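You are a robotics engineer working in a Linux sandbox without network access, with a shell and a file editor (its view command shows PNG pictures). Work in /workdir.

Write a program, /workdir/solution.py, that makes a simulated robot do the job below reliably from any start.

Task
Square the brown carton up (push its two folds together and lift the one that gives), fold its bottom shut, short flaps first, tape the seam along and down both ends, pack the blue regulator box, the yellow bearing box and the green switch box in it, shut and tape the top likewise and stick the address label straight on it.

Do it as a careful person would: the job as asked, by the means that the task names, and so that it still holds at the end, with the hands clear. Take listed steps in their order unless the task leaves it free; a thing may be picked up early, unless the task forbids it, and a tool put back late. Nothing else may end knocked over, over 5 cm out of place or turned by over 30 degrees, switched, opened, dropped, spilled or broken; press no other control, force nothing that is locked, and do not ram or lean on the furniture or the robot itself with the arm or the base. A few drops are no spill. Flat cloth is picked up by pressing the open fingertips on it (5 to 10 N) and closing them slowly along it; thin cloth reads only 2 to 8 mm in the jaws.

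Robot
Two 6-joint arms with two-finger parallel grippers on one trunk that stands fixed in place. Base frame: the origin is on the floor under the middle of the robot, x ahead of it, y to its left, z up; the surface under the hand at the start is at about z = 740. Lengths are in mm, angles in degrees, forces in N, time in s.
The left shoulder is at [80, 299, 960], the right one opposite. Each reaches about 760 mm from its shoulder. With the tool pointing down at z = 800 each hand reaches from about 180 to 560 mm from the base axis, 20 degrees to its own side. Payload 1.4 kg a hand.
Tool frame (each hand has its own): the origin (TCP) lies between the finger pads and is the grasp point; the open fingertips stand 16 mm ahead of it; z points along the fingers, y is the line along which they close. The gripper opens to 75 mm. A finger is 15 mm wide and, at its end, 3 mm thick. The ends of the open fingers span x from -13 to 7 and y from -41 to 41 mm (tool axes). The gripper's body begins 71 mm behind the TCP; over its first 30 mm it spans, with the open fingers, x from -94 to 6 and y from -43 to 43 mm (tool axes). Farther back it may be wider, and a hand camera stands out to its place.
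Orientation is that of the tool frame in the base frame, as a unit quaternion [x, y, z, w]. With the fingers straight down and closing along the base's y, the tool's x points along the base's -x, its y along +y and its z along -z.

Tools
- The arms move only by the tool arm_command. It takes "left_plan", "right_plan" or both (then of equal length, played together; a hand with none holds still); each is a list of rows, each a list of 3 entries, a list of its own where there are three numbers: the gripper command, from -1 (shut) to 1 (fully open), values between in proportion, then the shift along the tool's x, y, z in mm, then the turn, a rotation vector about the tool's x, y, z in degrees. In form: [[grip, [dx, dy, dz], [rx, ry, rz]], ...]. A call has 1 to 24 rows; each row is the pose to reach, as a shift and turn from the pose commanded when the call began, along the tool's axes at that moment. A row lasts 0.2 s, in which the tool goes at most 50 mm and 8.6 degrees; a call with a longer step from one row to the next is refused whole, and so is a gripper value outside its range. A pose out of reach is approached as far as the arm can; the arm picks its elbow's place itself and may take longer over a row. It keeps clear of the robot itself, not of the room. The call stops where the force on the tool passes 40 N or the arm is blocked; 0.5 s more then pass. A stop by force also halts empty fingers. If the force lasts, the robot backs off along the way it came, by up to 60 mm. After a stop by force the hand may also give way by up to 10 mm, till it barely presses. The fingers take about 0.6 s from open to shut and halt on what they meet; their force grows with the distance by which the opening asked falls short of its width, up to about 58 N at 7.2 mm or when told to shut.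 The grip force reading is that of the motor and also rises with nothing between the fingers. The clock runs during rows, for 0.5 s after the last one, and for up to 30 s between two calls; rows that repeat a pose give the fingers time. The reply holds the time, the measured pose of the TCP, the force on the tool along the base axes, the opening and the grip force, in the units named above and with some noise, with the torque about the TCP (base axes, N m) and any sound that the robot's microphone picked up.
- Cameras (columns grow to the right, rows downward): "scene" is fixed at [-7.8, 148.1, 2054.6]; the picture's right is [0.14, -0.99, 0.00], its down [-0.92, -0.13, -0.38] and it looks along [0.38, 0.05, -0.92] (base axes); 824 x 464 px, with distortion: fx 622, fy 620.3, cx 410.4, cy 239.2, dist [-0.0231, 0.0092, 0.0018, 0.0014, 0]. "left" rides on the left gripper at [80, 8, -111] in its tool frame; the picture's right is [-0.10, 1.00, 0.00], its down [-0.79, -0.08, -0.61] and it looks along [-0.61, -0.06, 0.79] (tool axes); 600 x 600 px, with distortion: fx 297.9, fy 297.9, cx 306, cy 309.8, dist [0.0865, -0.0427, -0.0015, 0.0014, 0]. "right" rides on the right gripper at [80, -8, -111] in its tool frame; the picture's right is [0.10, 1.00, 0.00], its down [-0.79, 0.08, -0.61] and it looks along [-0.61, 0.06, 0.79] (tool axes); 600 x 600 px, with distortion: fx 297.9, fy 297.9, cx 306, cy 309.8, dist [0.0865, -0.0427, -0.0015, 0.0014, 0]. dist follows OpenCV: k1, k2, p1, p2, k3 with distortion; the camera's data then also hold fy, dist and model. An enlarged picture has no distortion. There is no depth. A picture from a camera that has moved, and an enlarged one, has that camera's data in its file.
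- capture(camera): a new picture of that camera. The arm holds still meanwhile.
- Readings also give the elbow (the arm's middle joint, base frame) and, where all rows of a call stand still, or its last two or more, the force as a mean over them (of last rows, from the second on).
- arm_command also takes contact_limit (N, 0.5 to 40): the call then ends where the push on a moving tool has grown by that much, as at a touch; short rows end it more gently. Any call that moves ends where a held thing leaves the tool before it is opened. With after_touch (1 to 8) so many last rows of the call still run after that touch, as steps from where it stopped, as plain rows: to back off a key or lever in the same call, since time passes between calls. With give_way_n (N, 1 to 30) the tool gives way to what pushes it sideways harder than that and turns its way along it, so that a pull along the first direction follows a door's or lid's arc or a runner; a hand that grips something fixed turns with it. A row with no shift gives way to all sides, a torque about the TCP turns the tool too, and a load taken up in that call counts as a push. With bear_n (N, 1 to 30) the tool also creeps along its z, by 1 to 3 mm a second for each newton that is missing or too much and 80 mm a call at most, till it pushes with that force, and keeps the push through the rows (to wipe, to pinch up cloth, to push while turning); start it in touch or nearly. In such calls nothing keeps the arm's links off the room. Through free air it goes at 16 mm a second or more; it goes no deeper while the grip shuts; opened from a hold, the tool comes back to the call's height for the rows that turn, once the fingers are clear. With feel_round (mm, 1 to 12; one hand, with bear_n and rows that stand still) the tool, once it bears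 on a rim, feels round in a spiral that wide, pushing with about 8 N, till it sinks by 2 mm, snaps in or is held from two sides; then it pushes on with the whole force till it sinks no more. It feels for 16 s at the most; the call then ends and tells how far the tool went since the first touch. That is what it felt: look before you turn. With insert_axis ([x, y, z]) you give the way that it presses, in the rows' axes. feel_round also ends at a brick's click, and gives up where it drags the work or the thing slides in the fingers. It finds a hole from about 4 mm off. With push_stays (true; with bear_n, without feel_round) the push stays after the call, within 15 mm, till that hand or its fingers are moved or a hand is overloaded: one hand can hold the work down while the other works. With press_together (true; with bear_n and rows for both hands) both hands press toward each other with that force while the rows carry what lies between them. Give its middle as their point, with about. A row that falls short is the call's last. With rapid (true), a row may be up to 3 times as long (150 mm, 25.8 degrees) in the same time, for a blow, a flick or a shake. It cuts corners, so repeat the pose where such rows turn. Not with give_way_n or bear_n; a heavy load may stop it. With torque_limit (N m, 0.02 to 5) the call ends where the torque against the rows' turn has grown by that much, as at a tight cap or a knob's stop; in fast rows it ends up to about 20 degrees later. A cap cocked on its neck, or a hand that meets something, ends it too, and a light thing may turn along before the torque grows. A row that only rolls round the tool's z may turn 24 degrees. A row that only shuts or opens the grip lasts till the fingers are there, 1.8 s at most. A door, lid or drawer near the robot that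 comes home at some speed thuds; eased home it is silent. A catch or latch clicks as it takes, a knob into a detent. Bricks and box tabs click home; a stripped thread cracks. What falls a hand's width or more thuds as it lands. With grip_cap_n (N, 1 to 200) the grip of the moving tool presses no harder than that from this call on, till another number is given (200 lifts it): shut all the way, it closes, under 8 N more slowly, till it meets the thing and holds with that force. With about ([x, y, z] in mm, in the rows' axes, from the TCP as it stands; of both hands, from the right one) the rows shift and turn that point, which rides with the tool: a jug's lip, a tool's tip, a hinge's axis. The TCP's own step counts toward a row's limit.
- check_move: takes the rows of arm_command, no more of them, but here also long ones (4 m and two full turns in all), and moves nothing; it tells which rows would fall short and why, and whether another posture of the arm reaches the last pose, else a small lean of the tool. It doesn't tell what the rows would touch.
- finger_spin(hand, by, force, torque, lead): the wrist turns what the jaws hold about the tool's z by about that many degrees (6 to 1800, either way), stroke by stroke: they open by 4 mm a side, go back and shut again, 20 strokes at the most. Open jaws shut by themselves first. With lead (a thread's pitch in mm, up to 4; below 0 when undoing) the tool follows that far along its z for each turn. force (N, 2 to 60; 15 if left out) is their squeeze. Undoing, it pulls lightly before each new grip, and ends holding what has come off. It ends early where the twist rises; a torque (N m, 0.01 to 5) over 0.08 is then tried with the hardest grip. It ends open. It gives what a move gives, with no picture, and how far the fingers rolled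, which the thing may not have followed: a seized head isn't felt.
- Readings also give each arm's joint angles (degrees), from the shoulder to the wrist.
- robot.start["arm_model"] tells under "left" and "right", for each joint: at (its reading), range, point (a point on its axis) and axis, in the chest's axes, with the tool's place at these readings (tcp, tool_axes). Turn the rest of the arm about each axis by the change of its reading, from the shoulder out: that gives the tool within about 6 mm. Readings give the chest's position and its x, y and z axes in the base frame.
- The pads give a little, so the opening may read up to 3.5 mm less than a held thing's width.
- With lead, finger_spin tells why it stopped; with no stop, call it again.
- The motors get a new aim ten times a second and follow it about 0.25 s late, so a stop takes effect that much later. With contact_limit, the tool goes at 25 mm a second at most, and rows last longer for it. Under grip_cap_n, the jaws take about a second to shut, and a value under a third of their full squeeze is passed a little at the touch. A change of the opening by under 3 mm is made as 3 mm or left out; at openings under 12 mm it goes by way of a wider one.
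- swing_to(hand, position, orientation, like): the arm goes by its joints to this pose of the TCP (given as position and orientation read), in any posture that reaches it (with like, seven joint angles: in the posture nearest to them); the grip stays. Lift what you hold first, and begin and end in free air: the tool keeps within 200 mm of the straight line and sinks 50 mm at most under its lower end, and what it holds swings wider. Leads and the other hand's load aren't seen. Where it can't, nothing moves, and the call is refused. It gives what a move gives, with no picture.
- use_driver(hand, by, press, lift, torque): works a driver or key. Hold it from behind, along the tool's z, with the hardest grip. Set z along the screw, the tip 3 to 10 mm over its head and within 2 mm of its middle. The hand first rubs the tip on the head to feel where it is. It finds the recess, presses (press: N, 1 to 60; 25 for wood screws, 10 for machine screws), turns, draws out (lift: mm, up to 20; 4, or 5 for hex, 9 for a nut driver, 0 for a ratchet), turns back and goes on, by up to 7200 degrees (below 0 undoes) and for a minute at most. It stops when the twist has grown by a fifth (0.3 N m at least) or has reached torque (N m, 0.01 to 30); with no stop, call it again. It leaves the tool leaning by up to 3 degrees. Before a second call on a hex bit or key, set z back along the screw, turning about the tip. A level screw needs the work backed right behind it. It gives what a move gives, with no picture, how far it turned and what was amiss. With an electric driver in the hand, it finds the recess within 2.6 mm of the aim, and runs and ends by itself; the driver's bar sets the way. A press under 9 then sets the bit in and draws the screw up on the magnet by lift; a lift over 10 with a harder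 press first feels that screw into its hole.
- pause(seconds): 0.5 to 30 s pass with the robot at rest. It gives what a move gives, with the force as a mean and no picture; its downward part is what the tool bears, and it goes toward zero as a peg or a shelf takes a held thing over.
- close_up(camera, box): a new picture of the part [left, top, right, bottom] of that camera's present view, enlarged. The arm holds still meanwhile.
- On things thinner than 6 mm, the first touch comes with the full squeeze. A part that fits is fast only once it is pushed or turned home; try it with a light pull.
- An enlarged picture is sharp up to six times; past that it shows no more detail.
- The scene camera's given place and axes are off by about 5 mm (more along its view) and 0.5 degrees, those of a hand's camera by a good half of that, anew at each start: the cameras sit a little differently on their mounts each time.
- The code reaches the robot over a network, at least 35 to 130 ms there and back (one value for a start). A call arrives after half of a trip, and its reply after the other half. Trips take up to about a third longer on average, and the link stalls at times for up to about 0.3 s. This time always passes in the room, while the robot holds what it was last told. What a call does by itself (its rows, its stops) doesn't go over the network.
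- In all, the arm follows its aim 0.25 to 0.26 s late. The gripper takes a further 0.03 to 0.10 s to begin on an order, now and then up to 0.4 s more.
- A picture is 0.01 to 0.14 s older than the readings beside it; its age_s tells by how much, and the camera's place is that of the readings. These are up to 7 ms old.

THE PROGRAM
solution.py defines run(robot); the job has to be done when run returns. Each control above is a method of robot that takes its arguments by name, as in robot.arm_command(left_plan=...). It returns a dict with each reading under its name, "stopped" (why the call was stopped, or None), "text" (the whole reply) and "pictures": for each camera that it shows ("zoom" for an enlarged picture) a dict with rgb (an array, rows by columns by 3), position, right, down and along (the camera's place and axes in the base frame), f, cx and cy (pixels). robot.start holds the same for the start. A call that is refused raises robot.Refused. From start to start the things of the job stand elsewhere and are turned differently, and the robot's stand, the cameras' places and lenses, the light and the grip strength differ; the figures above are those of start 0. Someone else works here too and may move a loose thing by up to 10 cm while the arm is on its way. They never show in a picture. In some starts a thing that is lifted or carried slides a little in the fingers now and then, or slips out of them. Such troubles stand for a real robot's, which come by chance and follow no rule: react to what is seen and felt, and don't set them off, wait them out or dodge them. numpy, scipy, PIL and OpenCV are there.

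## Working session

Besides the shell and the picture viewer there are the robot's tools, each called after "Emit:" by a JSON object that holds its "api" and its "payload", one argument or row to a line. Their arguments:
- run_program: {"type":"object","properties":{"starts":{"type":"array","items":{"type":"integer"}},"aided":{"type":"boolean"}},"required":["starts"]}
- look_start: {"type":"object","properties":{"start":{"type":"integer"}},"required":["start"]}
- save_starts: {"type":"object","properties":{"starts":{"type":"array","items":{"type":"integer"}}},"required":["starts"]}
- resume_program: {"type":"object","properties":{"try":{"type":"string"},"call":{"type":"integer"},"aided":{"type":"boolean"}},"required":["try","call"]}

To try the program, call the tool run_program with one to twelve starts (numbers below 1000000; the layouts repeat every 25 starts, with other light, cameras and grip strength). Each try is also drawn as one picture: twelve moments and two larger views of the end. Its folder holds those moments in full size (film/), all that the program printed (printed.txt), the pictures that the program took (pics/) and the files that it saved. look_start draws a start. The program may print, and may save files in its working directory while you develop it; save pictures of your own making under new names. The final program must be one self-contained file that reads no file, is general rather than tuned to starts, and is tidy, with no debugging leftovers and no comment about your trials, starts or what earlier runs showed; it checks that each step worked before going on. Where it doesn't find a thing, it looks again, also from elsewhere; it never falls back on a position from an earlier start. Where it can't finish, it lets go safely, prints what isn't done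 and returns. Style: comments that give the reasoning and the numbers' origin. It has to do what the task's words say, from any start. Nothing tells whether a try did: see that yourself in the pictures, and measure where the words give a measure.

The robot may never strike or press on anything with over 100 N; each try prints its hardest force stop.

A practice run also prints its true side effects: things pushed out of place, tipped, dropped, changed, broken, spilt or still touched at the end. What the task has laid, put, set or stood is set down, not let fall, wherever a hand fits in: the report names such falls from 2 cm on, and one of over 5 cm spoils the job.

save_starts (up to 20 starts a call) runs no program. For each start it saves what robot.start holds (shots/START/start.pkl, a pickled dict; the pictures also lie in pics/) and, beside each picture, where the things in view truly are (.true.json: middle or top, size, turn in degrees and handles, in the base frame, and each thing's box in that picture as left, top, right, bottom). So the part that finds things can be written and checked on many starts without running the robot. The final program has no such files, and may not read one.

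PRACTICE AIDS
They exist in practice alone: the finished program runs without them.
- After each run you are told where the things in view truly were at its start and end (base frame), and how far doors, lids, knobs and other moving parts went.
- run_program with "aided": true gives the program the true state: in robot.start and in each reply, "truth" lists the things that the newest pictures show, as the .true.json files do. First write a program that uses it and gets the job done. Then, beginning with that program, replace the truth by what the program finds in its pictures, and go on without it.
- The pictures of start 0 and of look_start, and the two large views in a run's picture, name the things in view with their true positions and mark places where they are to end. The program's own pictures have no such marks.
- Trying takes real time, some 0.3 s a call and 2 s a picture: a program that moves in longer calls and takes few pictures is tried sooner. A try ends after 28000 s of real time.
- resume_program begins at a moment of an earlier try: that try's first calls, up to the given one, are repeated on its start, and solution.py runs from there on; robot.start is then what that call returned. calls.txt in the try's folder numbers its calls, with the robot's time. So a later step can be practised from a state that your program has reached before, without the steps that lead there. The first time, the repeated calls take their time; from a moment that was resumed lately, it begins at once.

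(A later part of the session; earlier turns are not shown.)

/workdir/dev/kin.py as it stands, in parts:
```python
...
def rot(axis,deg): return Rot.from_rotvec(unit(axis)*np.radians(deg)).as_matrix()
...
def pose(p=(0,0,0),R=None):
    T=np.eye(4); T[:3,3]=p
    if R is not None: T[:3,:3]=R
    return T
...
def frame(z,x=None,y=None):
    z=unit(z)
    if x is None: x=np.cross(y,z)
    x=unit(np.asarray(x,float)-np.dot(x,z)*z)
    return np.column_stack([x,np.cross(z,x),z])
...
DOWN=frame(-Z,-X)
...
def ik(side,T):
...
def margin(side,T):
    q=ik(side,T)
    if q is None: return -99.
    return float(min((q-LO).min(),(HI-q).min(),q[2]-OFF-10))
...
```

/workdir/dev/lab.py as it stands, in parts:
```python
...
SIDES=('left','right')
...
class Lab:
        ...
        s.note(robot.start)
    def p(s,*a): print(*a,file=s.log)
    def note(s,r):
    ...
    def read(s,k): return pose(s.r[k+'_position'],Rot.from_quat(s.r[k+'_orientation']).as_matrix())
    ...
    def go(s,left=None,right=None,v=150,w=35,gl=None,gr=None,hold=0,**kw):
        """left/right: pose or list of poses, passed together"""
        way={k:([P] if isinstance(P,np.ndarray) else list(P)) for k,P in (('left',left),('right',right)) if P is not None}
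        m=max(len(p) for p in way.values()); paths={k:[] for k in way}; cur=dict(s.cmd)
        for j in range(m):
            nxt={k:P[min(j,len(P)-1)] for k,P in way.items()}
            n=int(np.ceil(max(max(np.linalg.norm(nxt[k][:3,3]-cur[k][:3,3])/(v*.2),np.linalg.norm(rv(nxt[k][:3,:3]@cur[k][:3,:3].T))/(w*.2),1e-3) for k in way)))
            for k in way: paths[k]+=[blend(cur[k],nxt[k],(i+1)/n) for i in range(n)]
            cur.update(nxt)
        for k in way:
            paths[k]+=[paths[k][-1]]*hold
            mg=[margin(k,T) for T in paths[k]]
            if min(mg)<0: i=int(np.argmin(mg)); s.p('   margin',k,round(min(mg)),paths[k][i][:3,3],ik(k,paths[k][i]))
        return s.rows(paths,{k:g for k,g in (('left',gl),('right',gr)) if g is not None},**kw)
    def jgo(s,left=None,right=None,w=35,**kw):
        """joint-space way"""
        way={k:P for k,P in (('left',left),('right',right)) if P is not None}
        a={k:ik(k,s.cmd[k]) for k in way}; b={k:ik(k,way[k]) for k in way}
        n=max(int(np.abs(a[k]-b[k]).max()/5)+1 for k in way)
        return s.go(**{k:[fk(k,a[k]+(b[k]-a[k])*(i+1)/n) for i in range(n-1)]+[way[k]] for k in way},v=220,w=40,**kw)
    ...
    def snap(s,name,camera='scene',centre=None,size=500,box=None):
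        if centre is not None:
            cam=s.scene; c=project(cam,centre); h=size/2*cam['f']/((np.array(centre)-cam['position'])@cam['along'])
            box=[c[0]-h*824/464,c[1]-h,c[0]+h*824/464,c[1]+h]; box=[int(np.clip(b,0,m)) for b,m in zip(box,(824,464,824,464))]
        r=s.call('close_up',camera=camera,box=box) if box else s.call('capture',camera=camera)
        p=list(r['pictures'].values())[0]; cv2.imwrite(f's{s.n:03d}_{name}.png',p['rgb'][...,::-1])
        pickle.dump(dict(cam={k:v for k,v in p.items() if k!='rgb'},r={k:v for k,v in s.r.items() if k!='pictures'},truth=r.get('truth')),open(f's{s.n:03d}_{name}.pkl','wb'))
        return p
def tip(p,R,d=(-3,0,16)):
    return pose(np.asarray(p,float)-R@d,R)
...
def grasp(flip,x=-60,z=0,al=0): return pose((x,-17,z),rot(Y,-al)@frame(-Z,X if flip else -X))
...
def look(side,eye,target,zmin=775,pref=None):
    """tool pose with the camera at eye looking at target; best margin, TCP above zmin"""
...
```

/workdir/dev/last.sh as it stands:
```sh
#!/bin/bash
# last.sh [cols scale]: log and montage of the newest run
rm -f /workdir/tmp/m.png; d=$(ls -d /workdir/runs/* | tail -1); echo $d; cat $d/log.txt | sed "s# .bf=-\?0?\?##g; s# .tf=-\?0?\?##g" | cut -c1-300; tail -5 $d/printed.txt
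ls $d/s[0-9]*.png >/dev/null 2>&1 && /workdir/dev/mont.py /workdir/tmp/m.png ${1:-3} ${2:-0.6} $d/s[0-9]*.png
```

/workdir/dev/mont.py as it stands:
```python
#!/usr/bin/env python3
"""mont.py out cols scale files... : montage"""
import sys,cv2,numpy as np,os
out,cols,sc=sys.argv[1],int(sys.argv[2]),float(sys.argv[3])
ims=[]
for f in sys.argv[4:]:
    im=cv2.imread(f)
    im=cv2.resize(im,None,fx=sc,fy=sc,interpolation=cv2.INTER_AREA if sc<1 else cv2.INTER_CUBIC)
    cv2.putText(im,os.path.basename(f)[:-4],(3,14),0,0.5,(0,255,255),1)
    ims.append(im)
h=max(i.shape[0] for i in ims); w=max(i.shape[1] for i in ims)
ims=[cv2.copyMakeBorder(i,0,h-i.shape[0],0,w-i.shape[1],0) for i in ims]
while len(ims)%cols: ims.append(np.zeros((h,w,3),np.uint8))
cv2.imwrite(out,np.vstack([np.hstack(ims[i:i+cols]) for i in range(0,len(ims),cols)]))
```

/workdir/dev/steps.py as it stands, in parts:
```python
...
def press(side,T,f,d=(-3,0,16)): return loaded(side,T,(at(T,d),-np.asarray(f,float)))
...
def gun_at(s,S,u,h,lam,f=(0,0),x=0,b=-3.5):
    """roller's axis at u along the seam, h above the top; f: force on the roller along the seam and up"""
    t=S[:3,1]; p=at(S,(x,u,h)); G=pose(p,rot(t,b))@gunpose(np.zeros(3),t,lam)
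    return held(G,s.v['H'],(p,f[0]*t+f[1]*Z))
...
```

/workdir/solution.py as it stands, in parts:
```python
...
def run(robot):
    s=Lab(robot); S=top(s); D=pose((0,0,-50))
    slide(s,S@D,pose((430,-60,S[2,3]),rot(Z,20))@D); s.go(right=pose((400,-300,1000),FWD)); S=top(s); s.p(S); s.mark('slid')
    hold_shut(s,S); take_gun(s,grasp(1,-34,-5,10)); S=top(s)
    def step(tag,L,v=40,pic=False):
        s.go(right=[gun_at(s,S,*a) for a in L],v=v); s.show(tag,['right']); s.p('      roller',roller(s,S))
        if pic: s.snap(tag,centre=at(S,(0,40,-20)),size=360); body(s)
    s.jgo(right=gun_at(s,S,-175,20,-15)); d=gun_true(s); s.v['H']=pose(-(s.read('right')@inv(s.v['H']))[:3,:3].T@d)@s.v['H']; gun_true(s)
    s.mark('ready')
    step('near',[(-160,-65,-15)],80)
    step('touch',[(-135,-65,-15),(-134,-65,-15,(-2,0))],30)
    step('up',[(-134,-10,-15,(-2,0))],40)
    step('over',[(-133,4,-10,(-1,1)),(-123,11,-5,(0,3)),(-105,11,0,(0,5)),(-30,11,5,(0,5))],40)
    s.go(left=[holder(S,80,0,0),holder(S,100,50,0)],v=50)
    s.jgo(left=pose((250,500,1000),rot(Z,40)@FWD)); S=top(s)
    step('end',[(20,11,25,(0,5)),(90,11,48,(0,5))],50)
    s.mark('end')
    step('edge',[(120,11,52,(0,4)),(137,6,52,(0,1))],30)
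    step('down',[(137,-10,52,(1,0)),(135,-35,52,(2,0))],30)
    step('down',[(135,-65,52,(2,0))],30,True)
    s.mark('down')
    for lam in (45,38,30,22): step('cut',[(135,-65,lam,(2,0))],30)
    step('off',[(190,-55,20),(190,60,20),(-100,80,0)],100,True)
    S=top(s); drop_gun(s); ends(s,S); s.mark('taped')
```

View /workdir/tmp/m.png

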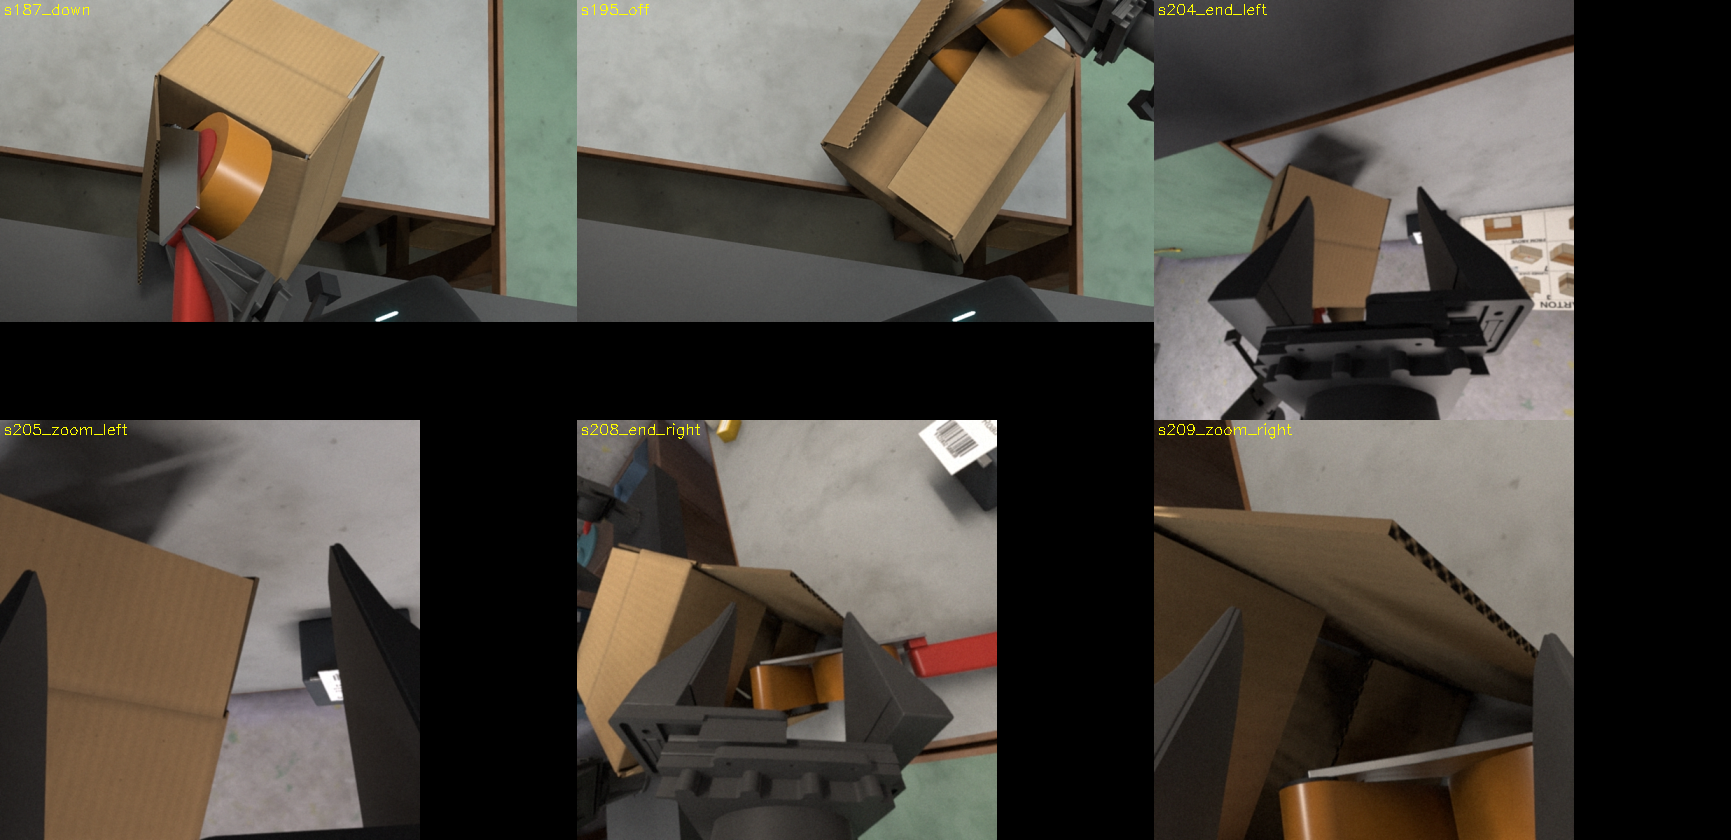

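```bash
cd /workdir; python3 - <<'EOF'
import re
p='dev/lab.py'; t=open(p).read()
t=t.replace("paths[k][i][:3,3],ik(k,paths[k][i]))\n","paths[k][i][:3,3],ik(k,paths[k][i])); s.check(min(mg)>-2)\n")
t=t.replace("    def p(s,*a)","    def check(s,ok):\n        if not ok: raise RuntimeError('abort')\n    def p(s,*a)")
open(p,'w').write(t)
EOF
cat > dev/t_clamp.py <<'EOF'
from steps import *
import itertools
def hand(side,beta,psi,roll):
    sg=1 if side=='right' else -1
    return rot(Y,psi)@rot(X,sg*beta)@DOWN@rot(Z,sg*roll)
def cl(side,K,beta,psi,roll,f):
    sg=1 if side=='right' else -1
    T=K@tip((0,-sg*123.5,0),hand(side,beta,psi,roll)); return press(side,T,K[:3,1]*sg*f)
for side in SIDES:
  for beta in (35,45,55):
    for roll in (-45,0,45):
        row=[]
        for psi in (-100,-80,-60,-40,-20,0,20):
            m=[margin(side,cl(side,pose((x,y,z),rot(Z,yaw)),beta,psi,roll,f)) for x in (390,460) for y,yaw in ((-50,18),(0,5)) for z in (828,900) for f in (0,10)]
            row.append(f'{min(m):4.0f}')
        print(side,beta,roll,*row)
class O: pass
s=O()
for al in (5,8,11):
  s.v={'H':pose((-5,0,0))@grasp(1,-34,-5,al)}
  P=[(-165,-55,-12),(-135,-65,-12),(-135,0,-12),(-100,12,0),(0,12,20),(100,12,45),(138,10,50),(138,-68,50),(138,-68,25),(165,-68,25),(165,40,20)]
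  print('al',al)
  for yaw in (5,10,15,20):
        row=[]
        for x in (400,430,460):
            for y in (-70,-45,-20,5):
                m=[margin('right',gun_at(s,pose((x,y,z),rot(Z,yaw)),*a)) for z in (928,842) for a in P]; row.append(f'{min(m):4.0f}/{np.argmin(m):<2d}')
            row.append('|')
        print(f'{yaw:4d}',*row)
EOF
cd dev; python3 t_clamp.py
```

```text
left 35 -45  -67  -36    9   23   37   35    3
left 35 0  -67  -33   11   22   35   35    4
left 35 45  -66  -36    9   17   28   28    9
left 45 -45  -67  -39    7   19   30   37   11
left 45 0  -64  -32    6   17   28   37   12
left 45 45  -63  -40   -5   14   23   28   17
left 55 -45  -64  -39   -7   14   24   28   19
left 55 0  -61  -38   -6   15   24   29   20
left 55 45  -61  -41  -14   14   21   25   21
right 35 -45  -62  -28   15   31   29  -99  -99
right 35 0  -58  -20   18   34   25  -99  -99
right 35 45  -55  -20   20   34   25  -99  -99
right 45 -45  -59  -25   17   26   20  -99  -99
right 45 0  -53  -15   19   26   16  -99  -99
right 45 45  -48  -13   19   26   16  -99  -99
right 55 -45  -58  -19   10   18    8  -99  -99
right 55 0  -53   -9   11   18    2  -99  -99
right 55 45  -49   -6   12   20    3  -99  -99
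al 5
   5    5/12    5/12    4/12  -99/6  |    5/12    5/12  -99/6   -99/6  |    6/12    6/12  -99/6   -99/6  |
  10    5/12    5/12    5/12    4/6  |    6/12    6/12    6/12  -99/6  |    8/12    8/12    8/12  -99/6  |
  15    6/12    5/12    5/12    5/12 |    7/12    7/12    7/12    7/12 |   10/12   10/12   10/12   10/12 |
  20    7/12    7/12    7/12    7/12 |   10/12    9/12    9/12    9/12 |   12/12   12/12   12/12   12/12 |
al 8
   5    7/12    7/12  -99/6   -99/6  |   13/12   11/6   -99/6   -99/6  |   14/12   -7/6   -99/6   -99/5  |
  10   11/12   11/12   12/12  -99/6  |   14/12   14/12   12/6   -99/6  |   15/12   15/12   -1/6   -99/6  |
  15   14/12   14/12   14/12   14/12 |   15/12   15/12   15/12   13/6  |   17/12   17/12   17/12    3/6  |
  20   16/12   15/12   15/12   15/12 |   17/12   17/12   16/12   16/12 |   19/12   19/12   19/12   19/12 |
al 11
   5    9/12   -1/6   -99/6   -99/5  |   13/6   -99/6   -99/6   -99/5  |   12/6   -99/6   -99/6   -99/5  |
  10   13/7    12/7     1/6   -99/6  |   16/7    15/6   -99/6   -99/6  |   19/7    14/6   -99/6   -99/6  |
  15   16/7    15/6    15/18    3/6  |   19/7    19/6    18/6   -99/6  |   23/6    22/7    17/6   -99/6  |
  20   19/7    18/6    18/6    18/6  |   23/6    22/7    21/7    21/7  |   26/6    25/6    24/6    19/6  |
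```

```bash
cd /workdir; cat >> dev/steps.py <<'EOF'
def clamp(K,gap,f,psi=-35,beta=40,dz=0,fz=0):
    """K: frame on the axis between the two closed tips, y to the left"""
    out={}
    for k,sg in (('left',-1),('right',1)):
        d=(-3,3*sg,16); T=pose((0,0,dz))@K@tip((0,-sg*(123.5+gap),0),rot(Y,psi)@rot(X,sg*beta)@DOWN,d)
        out[k]=press(k,T,K[:3,1]*sg*f+fz*Z,d)
    return out
EOF
sed -i 's/pose((430,-60,S\[2,3\]),rot(Z,20))/pose((425,-50,S[2,3]),rot(Z,17))/; s/grasp(1,-34,-5,10)/grasp(1,-34,-5,8)/' solution.py; grep -n "425\|5,8" solution.py
```

```text
5:    slide(s,S@D,pose((425,-50,S[2,3]),rot(Z,17))@D); s.go(right=pose((400,-300,1000),FWD)); S=top(s); s.p(S); s.mark('slid')
6:    hold_shut(s,S); take_gun(s,grasp(1,-34,-5,8)); S=top(s)
```

Emit:
{"api": "resume_program", "payload": {
  "try": "038_start0",
  "call": 141,
  "aided": true
}}

```text
start 0: the program crashed; ended at 259 s after 10 calls; force stops 0; side effects: none; picture: runs/046_start0/film.png
truly, at the start (base frame, mm): blue regulator box middle [582.0, 418.0, 760.0], turned 102.0 degrees; brown carton inside top [410.0, 175.0, 828.0], turned -90.0 degrees; yellow bearing box middle [358.0, 490.0, 755.0], turned -133.0 degrees; green switch box middle [677.0, 339.0, 757.0], turned 87.0 degrees; address label middle [690.0, -60.0, 815.0], turned -90.0 degrees; brown carton back bottom flap middle [361.0, 5.0, 752.0], turned to 0.0 degrees (shut 90.0, open 0.0); brown carton back wall middle [455.0, 5.0, 752.0], turned to 178.0 degrees (shut 90.0, open 0.0); brown carton left bottom flap middle [365.0, 210.0, 749.0], turned to 0.0 degrees (shut 90.0, open 0.0); brown carton front bottom flap middle [361.0, 175.0, 742.0], turned to 0.0 degrees (shut 90.0, open 0.0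); brown carton left wall middle [455.0, 210.0, 749.0], turned to 2.0 degrees (shut 90.0, open 0.0); brown carton back top flap middle [549.0, 5.0, 752.0], turned to 0.0 degrees (shut 90.0, open 0.0); red tape gun middle [499.0, -246.0, 769.0], turned 10.0 degrees; brown carton left top flap middle [545.0, 210.0, 749.0], turned to 0.0 degrees (shut 90.0, open 0.0); brown carton front top flap middle [549.0, 175.0, 742.0], turned to 0.0 degrees (shut 90.0, open 0.0)
truly, at the end (base frame, mm): brown carton middle [338.0, -69.0, 876.0], turned -73.0 degrees; blue regulator box middle [582.0, 418.0, 760.0], turned 102.0 degrees; brown carton inside top [421.0, -44.0, 921.0], turned -73.0 degrees; yellow bearing box middle [358.0, 490.0, 755.0], turned -133.0 degrees; green switch box middle [677.0, 339.0, 757.0], turned 87.0 degrees; address label middle [690.0, -60.0, 815.0], turned -90.0 degrees; brown carton left bottom flap middle [399.0, 31.0, 924.0], turned to 88.9 degrees (shut 90.0, open 0.0); brown carton left wall middle [387.0, 72.0, 876.0], turned to 89.5 degrees (shut 90.0, open 0.0); brown carton front bottom flap middle [369.0, -60.0, 957.0], turned to 47.0 degrees (shut 90.0, open 0.0); brown carton back bottom flap middle [477.0, -29.0, 959.0], turned to 43.2 degrees (shut 90.0, open 0.0); brown carton right wall middle [457.0, -161.0, 876.0], turned to 89.5 degrees (shut 90.0, open 0.0); brown carton right bottom flap middle [444.0, -120.0, 925.0], turned to 87.2 degrees (shut 90.0, open 0.0); brown carton left top flap middle [387.0, 72.0, 787.0], turned to -0.0 degrees (shut 90.0, open 0.0); brown carton back wall middle [505.0, -20.0, 876.0], turned to 90.5 degrees (shut 90.0, open 0.0); brown carton right top flap middle [456.0, -161.0, 787.0],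 turned to -0.0 degrees (shut 90.0, open 0.0); brown carton front top flap middle [339.0, -69.0, 783.0], turned to 1.2 degrees (shut 90.0, open 0.0)
truly, parts that move: brown carton back bottom flap turns from 90 (shut) to 0 (open) degrees: 0 at the start, 0 to 43.2 on the way, 43.2 at the end; brown carton back wall turns from 90 (shut) to 0 (open) degrees: 178 at the start, 90.5 to 178 on the way, 90.5 at the end; brown carton left bottom flap turns from 90 (shut) to 0 (open) degrees: 0 at the start, 0 to 88.9 on the way, 88.9 at the end; brown carton front bottom flap turns from 90 (shut) to 0 (open) degrees: 0 at the start, 0 to 47.1 on the way, 47 at the end; brown carton left wall turns from 90 (shut) to 0 (open) degrees: 2 at the start, 2 to 89.5 on the way, 89.5 at the end; brown carton back top flap turns from 90 (shut) to 0 (open) degrees: 0 at the start, 0 to 0 on the way, 0 at the end; brown carton left top flap turns from 90 (shut) to 0 (open) degrees: 0 at the start, 0 to 0 on the way, -0 at the end; brown carton front top flap turns from 90 (shut) to 0 (open) degrees: 0 at the start, 0 to 2.2 on the way, 1.2 at the end
Traceback (most recent call last):
  File "solution.py", line 6, in run
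    hold_shut(s,S); take_gun(s,grasp(1,-34,-5,8)); S=top(s)
    ~~~~~~~~~^^^^^
  File "/workdir/dev/steps.py", line 242, in hold_shut
    s.jgo(left=holder(S,80,90),gl=1); settle(s,'left',holder(S,80,65,x=4),1); s.go(left=holder(S,80,45,x=4),v=60); eye(s,'on',['left']); s.p(ltip(s,S))
    ~~~~~^^^^^^^^^^^^^^^^^^^^^^^^^^^
  File "/workdir/dev/lab.py", line 92, in jgo
    return s.go(**{k:[fk(k,a[k]+(b[k]-a[k])*(i+1)/n) for i in range(n-1)]+[way[k]] for k in way},v=220,w=40,**kw)
           ~~~~^^^^^^^^^^^^^^^^^^^^^^^^^^^^^^^^^^^^^^^^^^^^^^^^^^^^^^^^^^^^^^^^^^^^^^^^^^^^^^^^^^^^^^^^^^^^^^^^^^
  File "/workdir/dev/lab.py", line 85, in go
    if min(mg)<0: i=int(np.argmin(mg)); s.p('   margin',k,round(min(mg)),paths[k][i][:3,3],ik(k,paths[k][i])); s.check(min(mg)>-2)
                                                                                                               ~~~~~~~^^^^^^^^^^^^
  File "/workdir/dev/lab.py", line 34, in check
    if not ok: raise RuntimeError('abort')
               ^^^^^^^^^^^^^^^^^^^^^^^^^^^
RuntimeError: abort
```

```bash
cd /workdir; dev/last.sh 3 0.7
```

```text
/workdir/runs/046_start0
resumed from /workdir/runs/038_start0/states.pkl 141
     body  brown c[289.0, 22.0, 876.0]90/-79.0 bbf=43 fbf=47 lbf=89 rbf=87 bw=90 lw=90 rw=90
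145 clamped: l p[330.2 169.2 889. ] e[-10.4   9.1  -3.8] r[ 2.2  2.5 -0.6] F[-0.1  1.8 -1.5] o0.0 | r p[385.9 -88.5 893. ] e[ 0.6 -2.3  2.5] r[-0.6 -0.8 -0.1] F[1.5 0.2 1.1] o0.0
146 slid: l p[365.5  79.  885.2] e[-15.5  14.6 -13.4] r[ 3.1  3.6 -0.3] F[-3.7  4.5  0.2] o0.0 | r p[ 447.2 -173.5  888.7] e[ 0.3 -4.1 -0.1] r[-1.4 -1.1 -0.4] F[-5.3  0.7 -0.9] o0.0
     body  brown c[338.0, -69.0, 876.0]90/-73.0 bbf=43 fbf=47 lbf=89 rbf=87 ftf=1 bw=90 lw=90 rw=90
[[  1.   -0.3   0.  421.5]
 [  0.3   1.    0.  -44.5]
 [ -0.    0.    1.  928.5]
 [  0.    0.    0.    1. ]]
MARK slid call 151 t 259.3
   margin left -3 [ 397.2   36.  1034. ] [ 38.   39.3  37.7  90.7  81.4 -34.2]
                                                                                                               ~~~~~~~^^^^^^^^^^^^
  File "/workdir/dev/lab.py", line 34, in check
    if not ok: raise RuntimeError('abort')
               ^^^^^^^^^^^^^^^^^^^^^^^^^^^
RuntimeError: abort
```

View /workdir/tmp/m.png

```text
The path /workdir/tmp/m.png does not exist. Please provide a valid path.
```

```bash
cd /workdir; cat >> dev/steps.py <<'EOF'
def holder(S,u,h,f=0,lean=None,fx=0,fy=0,x=0):
    if lean is None: lean=np.interp(h,[0,90],[20,32])
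    R=S[:3,:3]@rot(X,-lean)@frame(-Z,Y)
    return press('left',tip(at(S,(x,u,h)),R,(-5,0,16)),S[:3,:3]@[fx,fy,-f],(-5,0,16))
EOF
python3 - <<'EOF'
t=open('/workdir/solution.py').read().split('\n'); del t[4]; open('/workdir/solution.py','w').write('\n'.join(t))
EOF
cd dev; python3 -c "
from steps import *
for x,y in ((420,-45),(450,-70),(400,-20)):
    S=pose((x,y,928),rot(Z,17)); print([round(margin('left',holder(S,80,h,f))) for h,f in ((90,0),(45,0),(0,20))])"
```

```text
[26, 29, 26]
[22, 24, 21]
[28, 31, 29]
```

Emit:
{"api": "resume_program", "payload": {
  "try": "046_start0",
  "call": 151,
  "aided": true
}}

```text
start 0: the program ran to its end; ended at 352 s after 56 calls; force stops 0; side effects: none; picture: runs/047_start0/film.png
truly, at the start (base frame, mm): blue regulator box middle [582.0, 418.0, 760.0], turned 102.0 degrees; brown carton inside top [410.0, 175.0, 828.0], turned -90.0 degrees; yellow bearing box middle [358.0, 490.0, 755.0], turned -133.0 degrees; green switch box middle [677.0, 339.0, 757.0], turned 87.0 degrees; address label middle [690.0, -60.0, 815.0], turned -90.0 degrees; brown carton back bottom flap middle [361.0, 5.0, 752.0], turned to 0.0 degrees (shut 90.0, open 0.0); brown carton back wall middle [455.0, 5.0, 752.0], turned to 178.0 degrees (shut 90.0, open 0.0); brown carton left bottom flap middle [365.0, 210.0, 749.0], turned to 0.0 degrees (shut 90.0, open 0.0); brown carton front bottom flap middle [361.0, 175.0, 742.0], turned to 0.0 degrees (shut 90.0, open 0.0); brown carton left wall middle [455.0, 210.0, 749.0], turned to 2.0 degrees (shut 90.0, open 0.0); brown carton back top flap middle [549.0, 5.0, 752.0], turned to 0.0 degrees (shut 90.0, open 0.0); red tape gun middle [499.0, -246.0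, 769.0], turned 10.0 degrees; brown carton left top flap middle [545.0, 210.0, 749.0], turned to 0.0 degrees (shut 90.0, open 0.0); brown carton front top flap middle [549.0, 175.0, 742.0], turned to 0.0 degrees (shut 90.0, open 0.0)
truly, at the end (base frame, mm): brown carton middle [345.0, -103.0, 876.0], turned -75.0 degrees; blue regulator box middle [582.0, 418.0, 760.0], turned 102.0 degrees; brown carton inside top [428.0, -79.0, 921.0], turned -75.0 degrees; yellow bearing box middle [358.0, 490.0, 755.0], turned -133.0 degrees; green switch box middle [677.0, 339.0, 757.0], turned 87.0 degrees; address label middle [690.0, -60.0, 815.0], turned -90.0 degrees; brown carton right wall middle [461.0, -197.0, 876.0], turned to 89.7 degrees (shut 90.0, open 0.0); brown carton left wall middle [396.0, 38.0, 876.0], turned to 89.7 degrees (shut 90.0, open 0.0); brown carton right bottom flap middle [450.0, -156.0, 923.0], turned to 89.9 degrees (shut 90.0, open 0.0); brown carton left bottom flap middle [408.0, -4.0, 923.0], turned to 89.9 degrees (shut 90.0, open 0.0); brown carton left top flap middle [396.0, 38.0, 787.0], turned to -0.0 degrees (shut 90.0, open 0.0); brown carton right top flap middle [461.0, -197.0, 787.0], turned to -0.0 degrees (shut 90.0, open 0.0); brown carton front bottom flap middle [386.0, -91.0, 927.0], turned to 90.2 degrees (shut 90.0, open 0.0); brown carton back bottom flap middle [471.0, -68.0, 927.0], turned to 90.1 degrees (shut 90.0, open 0.0); brown carton back wall middle [512.0, -57.0, 876.0], turned to 90.3 degrees (shut 90.0, open 0.0); brown carton front top flap middle [346.0, -102.0, 783.0], turned to 1.1 degrees (shut 90.0, open 0.0)
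truly, parts that move: brown carton back bottom flap turns from 90 (shut) to 0 (open) degrees: 0 at the start, 0 to 90.3 on the way, 90.1 at the end; brown carton back wall turns from 90 (shut) to 0 (open) degrees: 178 at the start, 90.3 to 178 on the way, 90.3 at the end; brown carton left bottom flap turns from 90 (shut) to 0 (open) degrees: 0 at the start, 0 to 90.3 on the way, 89.9 at the end; brown carton front bottom flap turns from 90 (shut) to 0 (open) degrees: 0 at the start, 0 to 90.3 on the way, 90.2 at the end; brown carton left wall turns from 90 (shut) to 0 (open) degrees: 2 at the start, 2 to 89.7 on the way, 89.7 at the end; brown carton back top flap turns from 90 (shut) to 0 (open) degrees: 0 at the start, 0 to 1.2 on the way, 0.9 at the end; brown carton left top flap turns from 90 (shut) to 0 (open) degrees: 0 at the start, 0 to 0 on the way, -0 at the end; brown carton front top flap turns from 90 (shut) to 0 (open) degrees: 0 at the start, 0 to 2.2 on the way, 1.1 at the end
```

```bash
cd /workdir; dev/last.sh 3 0.7
```

```text
/workdir/runs/047_start0
resumed from /workdir/runs/046_start0/states.pkl 151
     body  brown c[338.0, -69.0, 876.0]90/-73.0 bbf=43 fbf=47 lbf=89 rbf=87 ftf=1 bw=90 lw=90 rw=90
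156 on: l p[396.7  45.3 990. ] e[-2.2  1.   4.3] r[ 0.1  0.2 -0.6] F[-3.3  3.1  0.1] o75.0
     body  brown c[338.0, -69.0, 876.0]90/-73.0 bbf=46 fbf=47 lbf=89 rbf=87 ftf=1 bw=90 lw=90 rw=90
[ 2.1 86.2 47.1]
161 shut: l p[390.1  49.7 941.2] e[ 21.7 -20.2  52.5] r[-7.9 -8.1 -0.9] F[-0.2  2.2 19.9] o30.7
     body  brown c[336.0, -68.0, 876.0]90/-73.0 bbf=90 fbf=90 lbf=90 rbf=90 btf=1 ftf=1 bw=90 lw=90 rw=90
[-3.2 94.2 -2.5]
166 grip: r p[ 419.  -436.9  764.5] e[7.2 2.2 6.1] r[ 0.2 -1.7  0.9] F[0.3 1.  1.9] o21.7
     body  brown c[336.0, -68.0, 876.0]90/-73.0 bbf=90 fbf=90 lbf=90 rbf=90 ftf=1 bw=90 lw=90 rw=90
gun true-read [ -4.6  -3.  -14.2]
gun true-read [0. 0. 0.]
MARK ready call 172 t 287.6
173 near: r p[ 487.8 -268.9 1050.6] e[ -6.2   0.4 -30.2] r[0.4 6.5 0.2] F[-0.5 -0.8  0.3] o21.7
      roller [   4.5 -162.2  -53.9  -14.3   -5.2   -0.4]
174 touch: r p[ 483.3 -247.7 1045.9] e[  1.2 -15.3 -31.7] r[-2.9  4.9 -3.1] F[ 4.4 -4.9 -4.9] o21.7
      roller [   6.6 -141.1  -58.9  -14.    -5.     0.2]
175 up: r p[ 481.2 -248.1 1094.4] e[  1.6 -15.8 -39.8] r[-3.1  5.8 -3.4] F[ 0.4 -2.9 -7.8] o21.7
      roller [   2.5 -140.9  -10.4  -14.    -4.2    0.5]
   !! 176 heard: rip, rip
176 over: r p[ 427.8  -86.3 1131.5] e[-2.7 -1.3  7.7] r[ 1.2 -1.3 -0.1] F[-1.9 -3.5  1.5] o21.7
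      roller [ -2.6 -34.5  12.3   5.8  -3.9   0.1]
     body  brown c[336.0, -68.0, 876.0]90/-73.0 bbf=90 fbf=90 lbf=90 rbf=90 ftf=1 bw=90 lw=90 rw=90
   !! 180 heard: rip, rip, rip, rip
   !! 181 heard: rip
181 end: r p[ 356.7  155.8 1092.3] e[-3.6 -5.7  2.4] r[-3.2 -0.4  0. ] F[-1.6 -6.8 -0.9] o21.7
      roller [-3.5 86.5 16.7 48.4 -3.8 -0.1]
MARK end call 182 t 313.6
   !! 183 heard: rip
183 edge: r p[ 339.   212.6 1074.8] e[ -5.2   1.1 -19.7] r[-1.5  0.8  1.1] F[-0.7 -6.4 -5.1] o21.7
      roller [ -3.  136.8   7.3  52.1  -3.7  -0.9]
184 down: r p[ 341.7  204.  1041.3] e[ -8.3   4.6 -11.8] r[0.8 0.6 1.7] F[-1.  -5.2 -3. ] o21.7
      roller [ -7.8 122.5 -20.9  54.4  -3.5   0.8]
185 down: r p[ 341.6  204.6 1011.8] e[ -8.6   4.2 -10.6] r[0.7 0.5 1.4] F[-0.7  0.7 -2.3] o21.7
      roller [ -8.4 122.7 -49.9  54.6  -3.5   1.1]
     body  brown c[338.0, -75.0, 876.0]90/-73.0 bbf=90 fbf=90 lbf=90 rbf=90 ftf=1 bw=90 lw=90
MARK down call 187 t 321.3
188 cut: r p[ 346.6  186.7 1012.5] e[ -8.    4.8 -24.4] r[-1.2  1.   1.5] F[ 1.3 10.  -5.8] o21.7
      roller [ -9.6 116.9 -61.2  49.3  -2.8   1.1]
189 cut: r p[ 351.3  169.4 1024.2] e[ -8.4   7.1 -25.2] r[-1.7  1.1  1.8] F[ 2.6 10.9 -5.5] o21.7
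      roller [ -8.7 116.8 -63.   42.6  -2.7   0.8]
190 cut: r p[ 358.5  146.4 1036.7] e[ -7.7   7.5 -24.3] r[-2.1  1.4  1.6] F[-0.3  2.7 -5.6] o21.7
      roller [ -7.7 116.  -63.9  34.5  -2.7   1. ]
191 cut: r p[ 364.6  121.5 1045.7] e[ -8.8   6.6 -24. ] r[-2.5  1.5  1.7] F[ 2.9  9.1 -5.2] o21.7
      roller [ -7.2 115.8 -64.9  26.2  -3.    0.9]
   !! 192 heard: snap
193 off: r p[ 455.7 -165.4 1205.3] e[  1.    2.  -40.2] r[-2.6  7.1  0.5] F[ 3.2  1.2 -0.4] o21.7
      roller [   4.5 -100.8   87.8    0.5   -5.    -0.5]
     body  brown c[345.0, -103.0, 876.0]90/-75.0 bbf=90 fbf=90 lbf=90 rbf=90 bw=90 lw=90 rw=90
     body  brown c[345.0, -103.0, 876.0]90/-75.0 bbf=90 fbf=90 lbf=90 rbf=90 bw=90 lw=90 rw=90
MARK taped call 207 t 352.2
```

View /workdir/tmp/m.png

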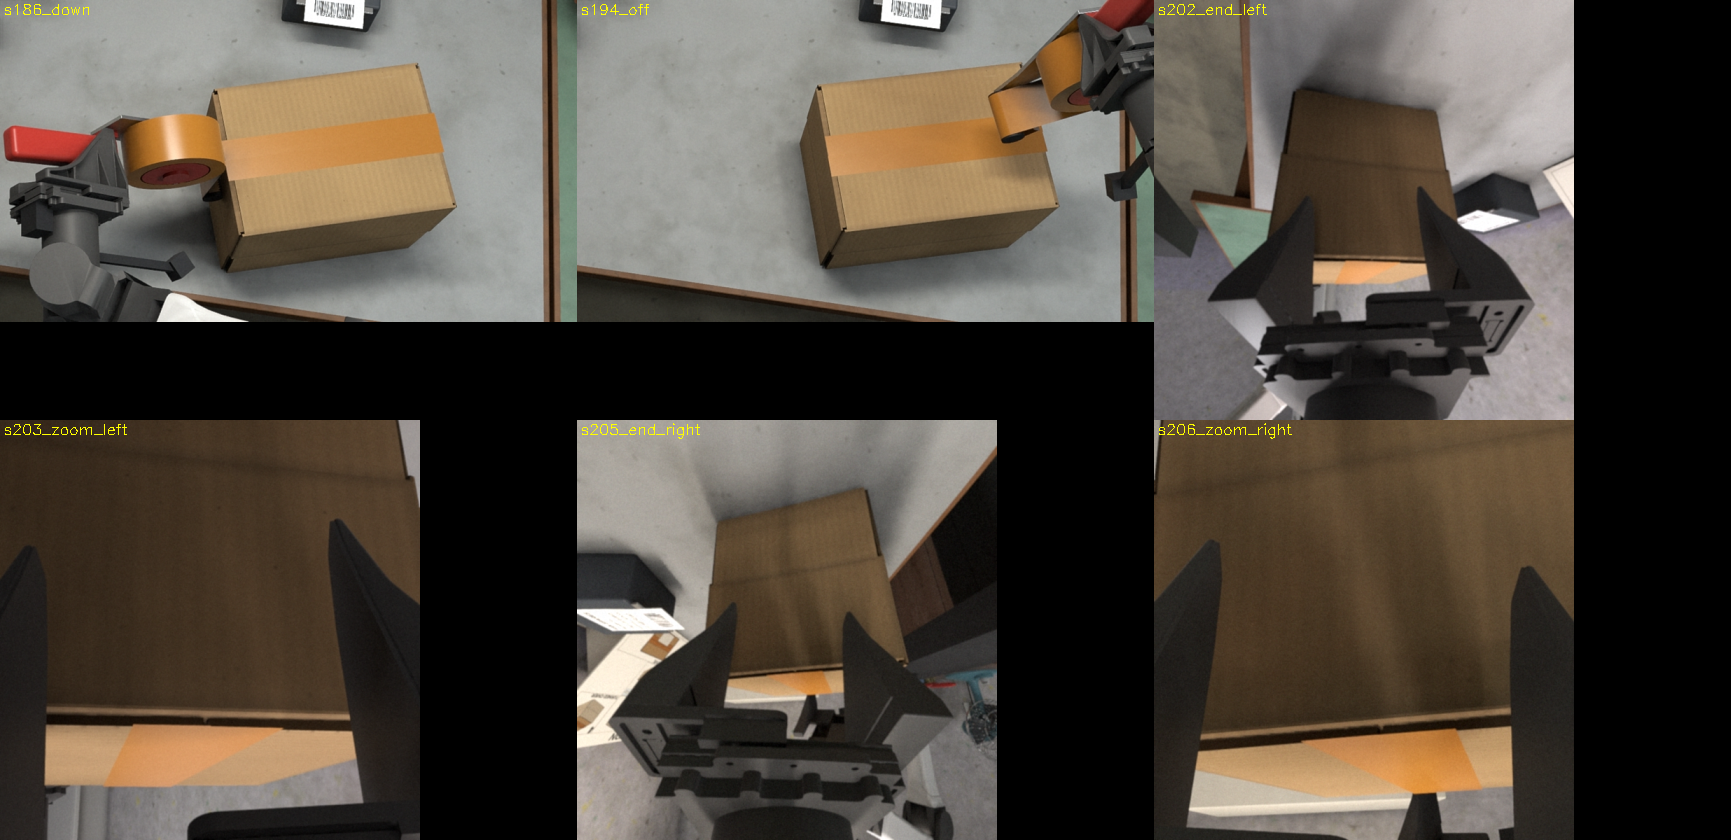

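```bash
cd /workdir
ls runs/047_start0/film; python3 -c "
import cv2,glob
f=sorted(glob.glob('runs/047_start0/film/*')); print([cv2.imread(x).shape for x in f][:14])"
```

```text
00_245s.png
01_258s.png
02_259s.png
03_271s.png
04_281s.png
05_286s.png
06_286s.png
07_302s.png
08_306s.png
09_334s.png
10_352s.png
11_352s.png
[(400, 640, 3), (400, 640, 3), (400, 640, 3), (400, 640, 3), (400, 640, 3), (400, 640, 3), (400, 640, 3), (400, 640, 3), (400, 640, 3), (400, 640, 3), (400, 640, 3), (400, 640, 3)]
```

View /workdir/runs/047_start0/film.png

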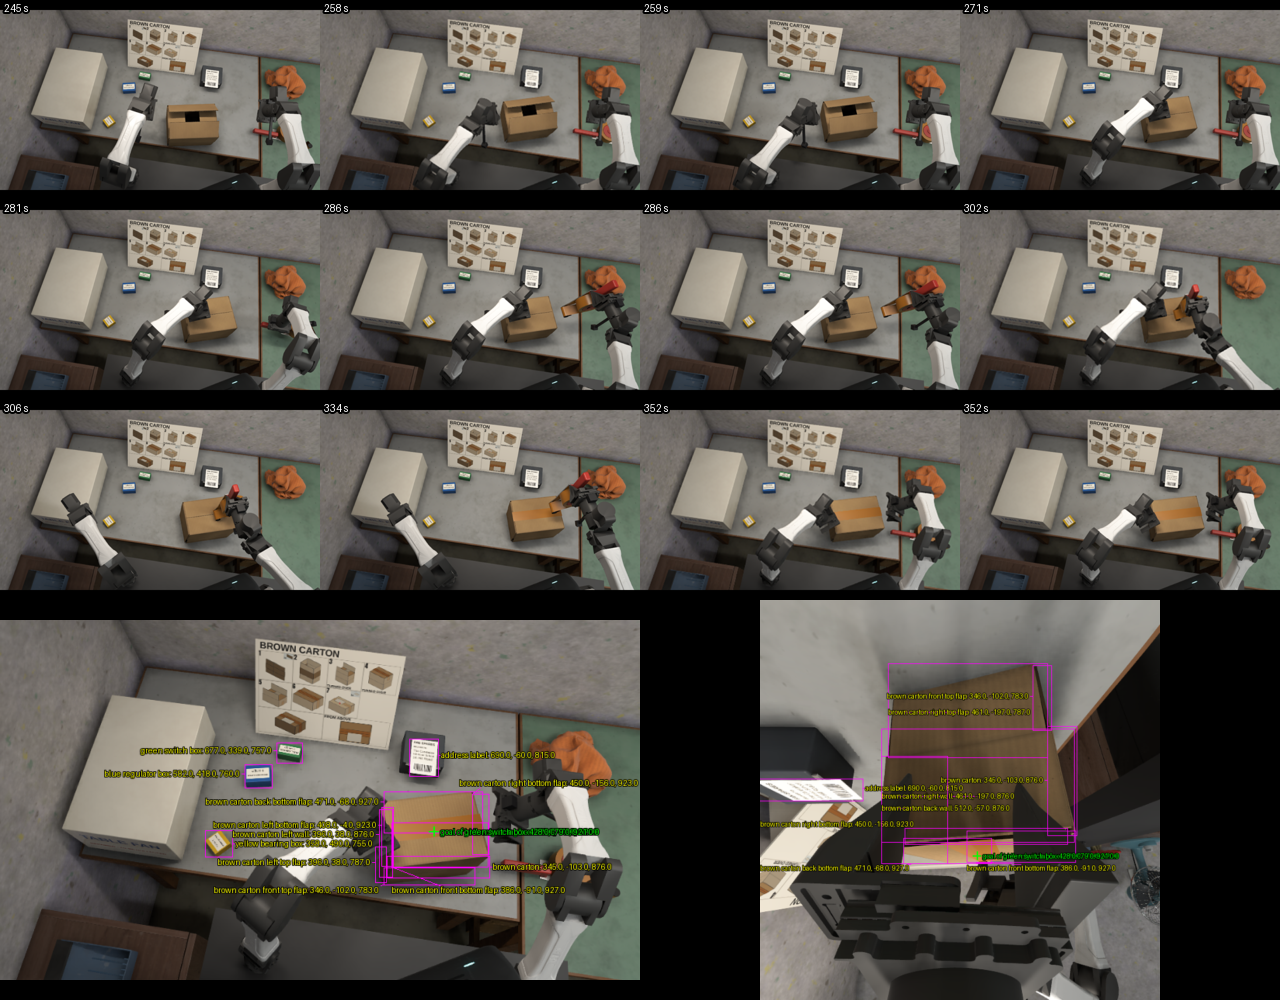

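```bash
cd /workdir; cat > solution.py <<'EOF'
import sys; sys.path.insert(0,'/workdir/dev')
from steps import *
def run(robot):
    s=Lab(robot)
    s.jgo(right=pose((400,-400,1000),FWD))
    s.jgo(left=look('left',np.array([400,250,1050.]),(100,-50,980))); s.snap('a','left')
    s.jgo(left=look('left',np.array([220,420,1050.]),(120,-100,980))); s.snap('b','left')
    s.go(left=pose((350,300,1000),FWD))
    s.jgo(right=look('right',np.array([330,-250,1050.]),(100,100,980))); s.snap('c','right')
EOF
```

```text
(no output)
```

Emit:
{"api": "run_program", "payload": {
  "starts": [0]
}}

```text
start 0: the program crashed; ended at 3 s after 1 calls; force stops 0; side effects: none; picture: runs/048_start0/film.png
truly, at the start (base frame, mm): blue regulator box middle [582.0, 418.0, 760.0], turned 102.0 degrees; brown carton inside top [410.0, 175.0, 828.0], turned -90.0 degrees; yellow bearing box middle [358.0, 490.0, 755.0], turned -133.0 degrees; green switch box middle [677.0, 339.0, 757.0], turned 87.0 degrees; address label middle [690.0, -60.0, 815.0], turned -90.0 degrees; brown carton back bottom flap middle [361.0, 5.0, 752.0], turned to 0.0 degrees (shut 90.0, open 0.0); brown carton back wall middle [455.0, 5.0, 752.0], turned to 178.0 degrees (shut 90.0, open 0.0); brown carton left bottom flap middle [365.0, 210.0, 749.0], turned to 0.0 degrees (shut 90.0, open 0.0); brown carton front bottom flap middle [361.0, 175.0, 742.0], turned to 0.0 degrees (shut 90.0, open 0.0); brown carton left wall middle [455.0, 210.0, 749.0], turned to 2.0 degrees (shut 90.0, open 0.0); brown carton back top flap middle [549.0, 5.0, 752.0], turned to 0.0 degrees (shut 90.0, open 0.0); red tape gun middle [499.0, -246.0, 769.0], turned 10.0 degrees; brown carton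 left top flap middle [545.0, 210.0, 749.0], turned to 0.0 degrees (shut 90.0, open 0.0); brown carton front top flap middle [549.0, 175.0, 742.0], turned to 0.0 degrees (shut 90.0, open 0.0)
truly, at the end (base frame, mm): blue regulator box middle [582.0, 418.0, 760.0], turned 102.0 degrees; brown carton inside top [410.0, 175.0, 828.0], turned -90.0 degrees; yellow bearing box middle [358.0, 490.0, 755.0], turned -133.0 degrees; green switch box middle [677.0, 339.0, 757.0], turned 87.0 degrees; address label middle [690.0, -60.0, 815.0], turned -90.0 degrees; red tape gun middle [499.0, -246.0, 769.0], turned 10.0 degrees; brown carton left bottom flap middle [365.0, 210.0, 749.0], turned to 0.0 degrees (shut 90.0, open 0.0); brown carton front bottom flap middle [361.0, 175.0, 742.0], turned to 0.0 degrees (shut 90.0, open 0.0); brown carton left wall middle [455.0, 210.0, 749.0], turned to 2.0 degrees (shut 90.0, open 0.0); brown carton left top flap middle [545.0, 210.0, 749.0], turned to 0.0 degrees (shut 90.0, open 0.0); brown carton back bottom flap middle [361.0, 5.0, 752.0], turned to 0.0 degrees (shut 90.0, open 0.0); brown carton front top flap middle [549.0, 175.0, 742.0], turned to 0.0 degrees (shut 90.0, open 0.0); orange work shirt middle [753.0, -508.0, 784.0], its own corners (two of the hem, then the upper outer ends) [[761.0, -602.0, 743.0], [734.0, -497.0, 742.0], [881.0, -588.0, 752.0], [693.0, -577.0, 741.0]], the middle of its top edge [784.0, -398.0, 744.0], 12% lying open; brown carton right bottom flap middle [365.0, -30.0, 745.0], turned to -0.0 degrees (shut 90.0, open 0.0); brown carton back wall middle [455.0, 5.0, 752.0], turned to 178.0 degrees (shut 90.0, open 0.0); brown carton right wall middle [455.0, -30.0, 745.0], turned to 2.0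 degrees (shut 90.0, open 0.0)
truly, parts that move: brown carton back bottom flap turns from 90 (shut) to 0 (open) degrees: 0 at the start, 0 to 0 on the way, 0 at the end; brown carton back wall turns from 90 (shut) to 0 (open) degrees: 178 at the start, 178 to 178 on the way, 178 at the end; brown carton left bottom flap turns from 90 (shut) to 0 (open) degrees: 0 at the start, 0 to 0 on the way, 0 at the end; brown carton front bottom flap turns from 90 (shut) to 0 (open) degrees: 0 at the start, 0 to 0 on the way, 0 at the end; brown carton left wall turns from 90 (shut) to 0 (open) degrees: 2 at the start, 2 to 2 on the way, 2 at the end; brown carton back top flap turns from 90 (shut) to 0 (open) degrees: 0 at the start, 0 to 0 on the way, 0 at the end; brown carton left top flap turns from 90 (shut) to 0 (open) degrees: 0 at the start, 0 to 0 on the way, 0 at the end; brown carton front top flap turns from 90 (shut) to 0 (open) degrees: 0 at the start, 0 to 0 on the way, 0 at the end
Traceback (most recent call last):
  File "solution.py", line 6, in run
    s.jgo(left=look('left',np.array([400,250,1050.]),(100,-50,980))); s.snap('a','left')
    ~~~~~^^^^^^^^^^^^^^^^^^^^^^^^^^^^^^^^^^^^^^^^^^^^^^^^^^^^^^^^^^^
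  File "/workdir/dev/lab.py", line 92, in jgo
    return s.go(**{k:[fk(k,a[k]+(b[k]-a[k])*(i+1)/n) for i in range(n-1)]+[way[k]] for k in way},v=220,w=40,**kw)
           ~~~~^^^^^^^^^^^^^^^^^^^^^^^^^^^^^^^^^^^^^^^^^^^^^^^^^^^^^^^^^^^^^^^^^^^^^^^^^^^^^^^^^^^^^^^^^^^^^^^^^^
  File "/workdir/dev/lab.py", line 85, in go
    if min(mg)<0: i=int(np.argmin(mg)); s.p('   margin',k,round(min(mg)),paths[k][i][:3,3],ik(k,paths[k][i])); s.check(min(mg)>-2)
                                                                                                               ~~~~~~~^^^^^^^^^^^^
  File "/workdir/dev/lab.py", line 34, in check
    if not ok: raise RuntimeError('abort')
               ^^^^^^^^^^^^^^^^^^^^^^^^^^^
RuntimeError: abort
```

```bash
cd /workdir; dev/last.sh 3 0.9
```

```text
/workdir/runs/048_start0
   margin left -13 [ 305.4  154.5 1023.3] [  14.5   11.3   86.8  101.2   50.2 -127.4]
                                                                                                               ~~~~~~~^^^^^^^^^^^^
  File "/workdir/dev/lab.py", line 34, in check
    if not ok: raise RuntimeError('abort')
               ^^^^^^^^^^^^^^^^^^^^^^^^^^^
RuntimeError: abort
```

View /workdir/tmp/m.png

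```text
The path /workdir/tmp/m.png does not exist. Please provide a valid path.
```

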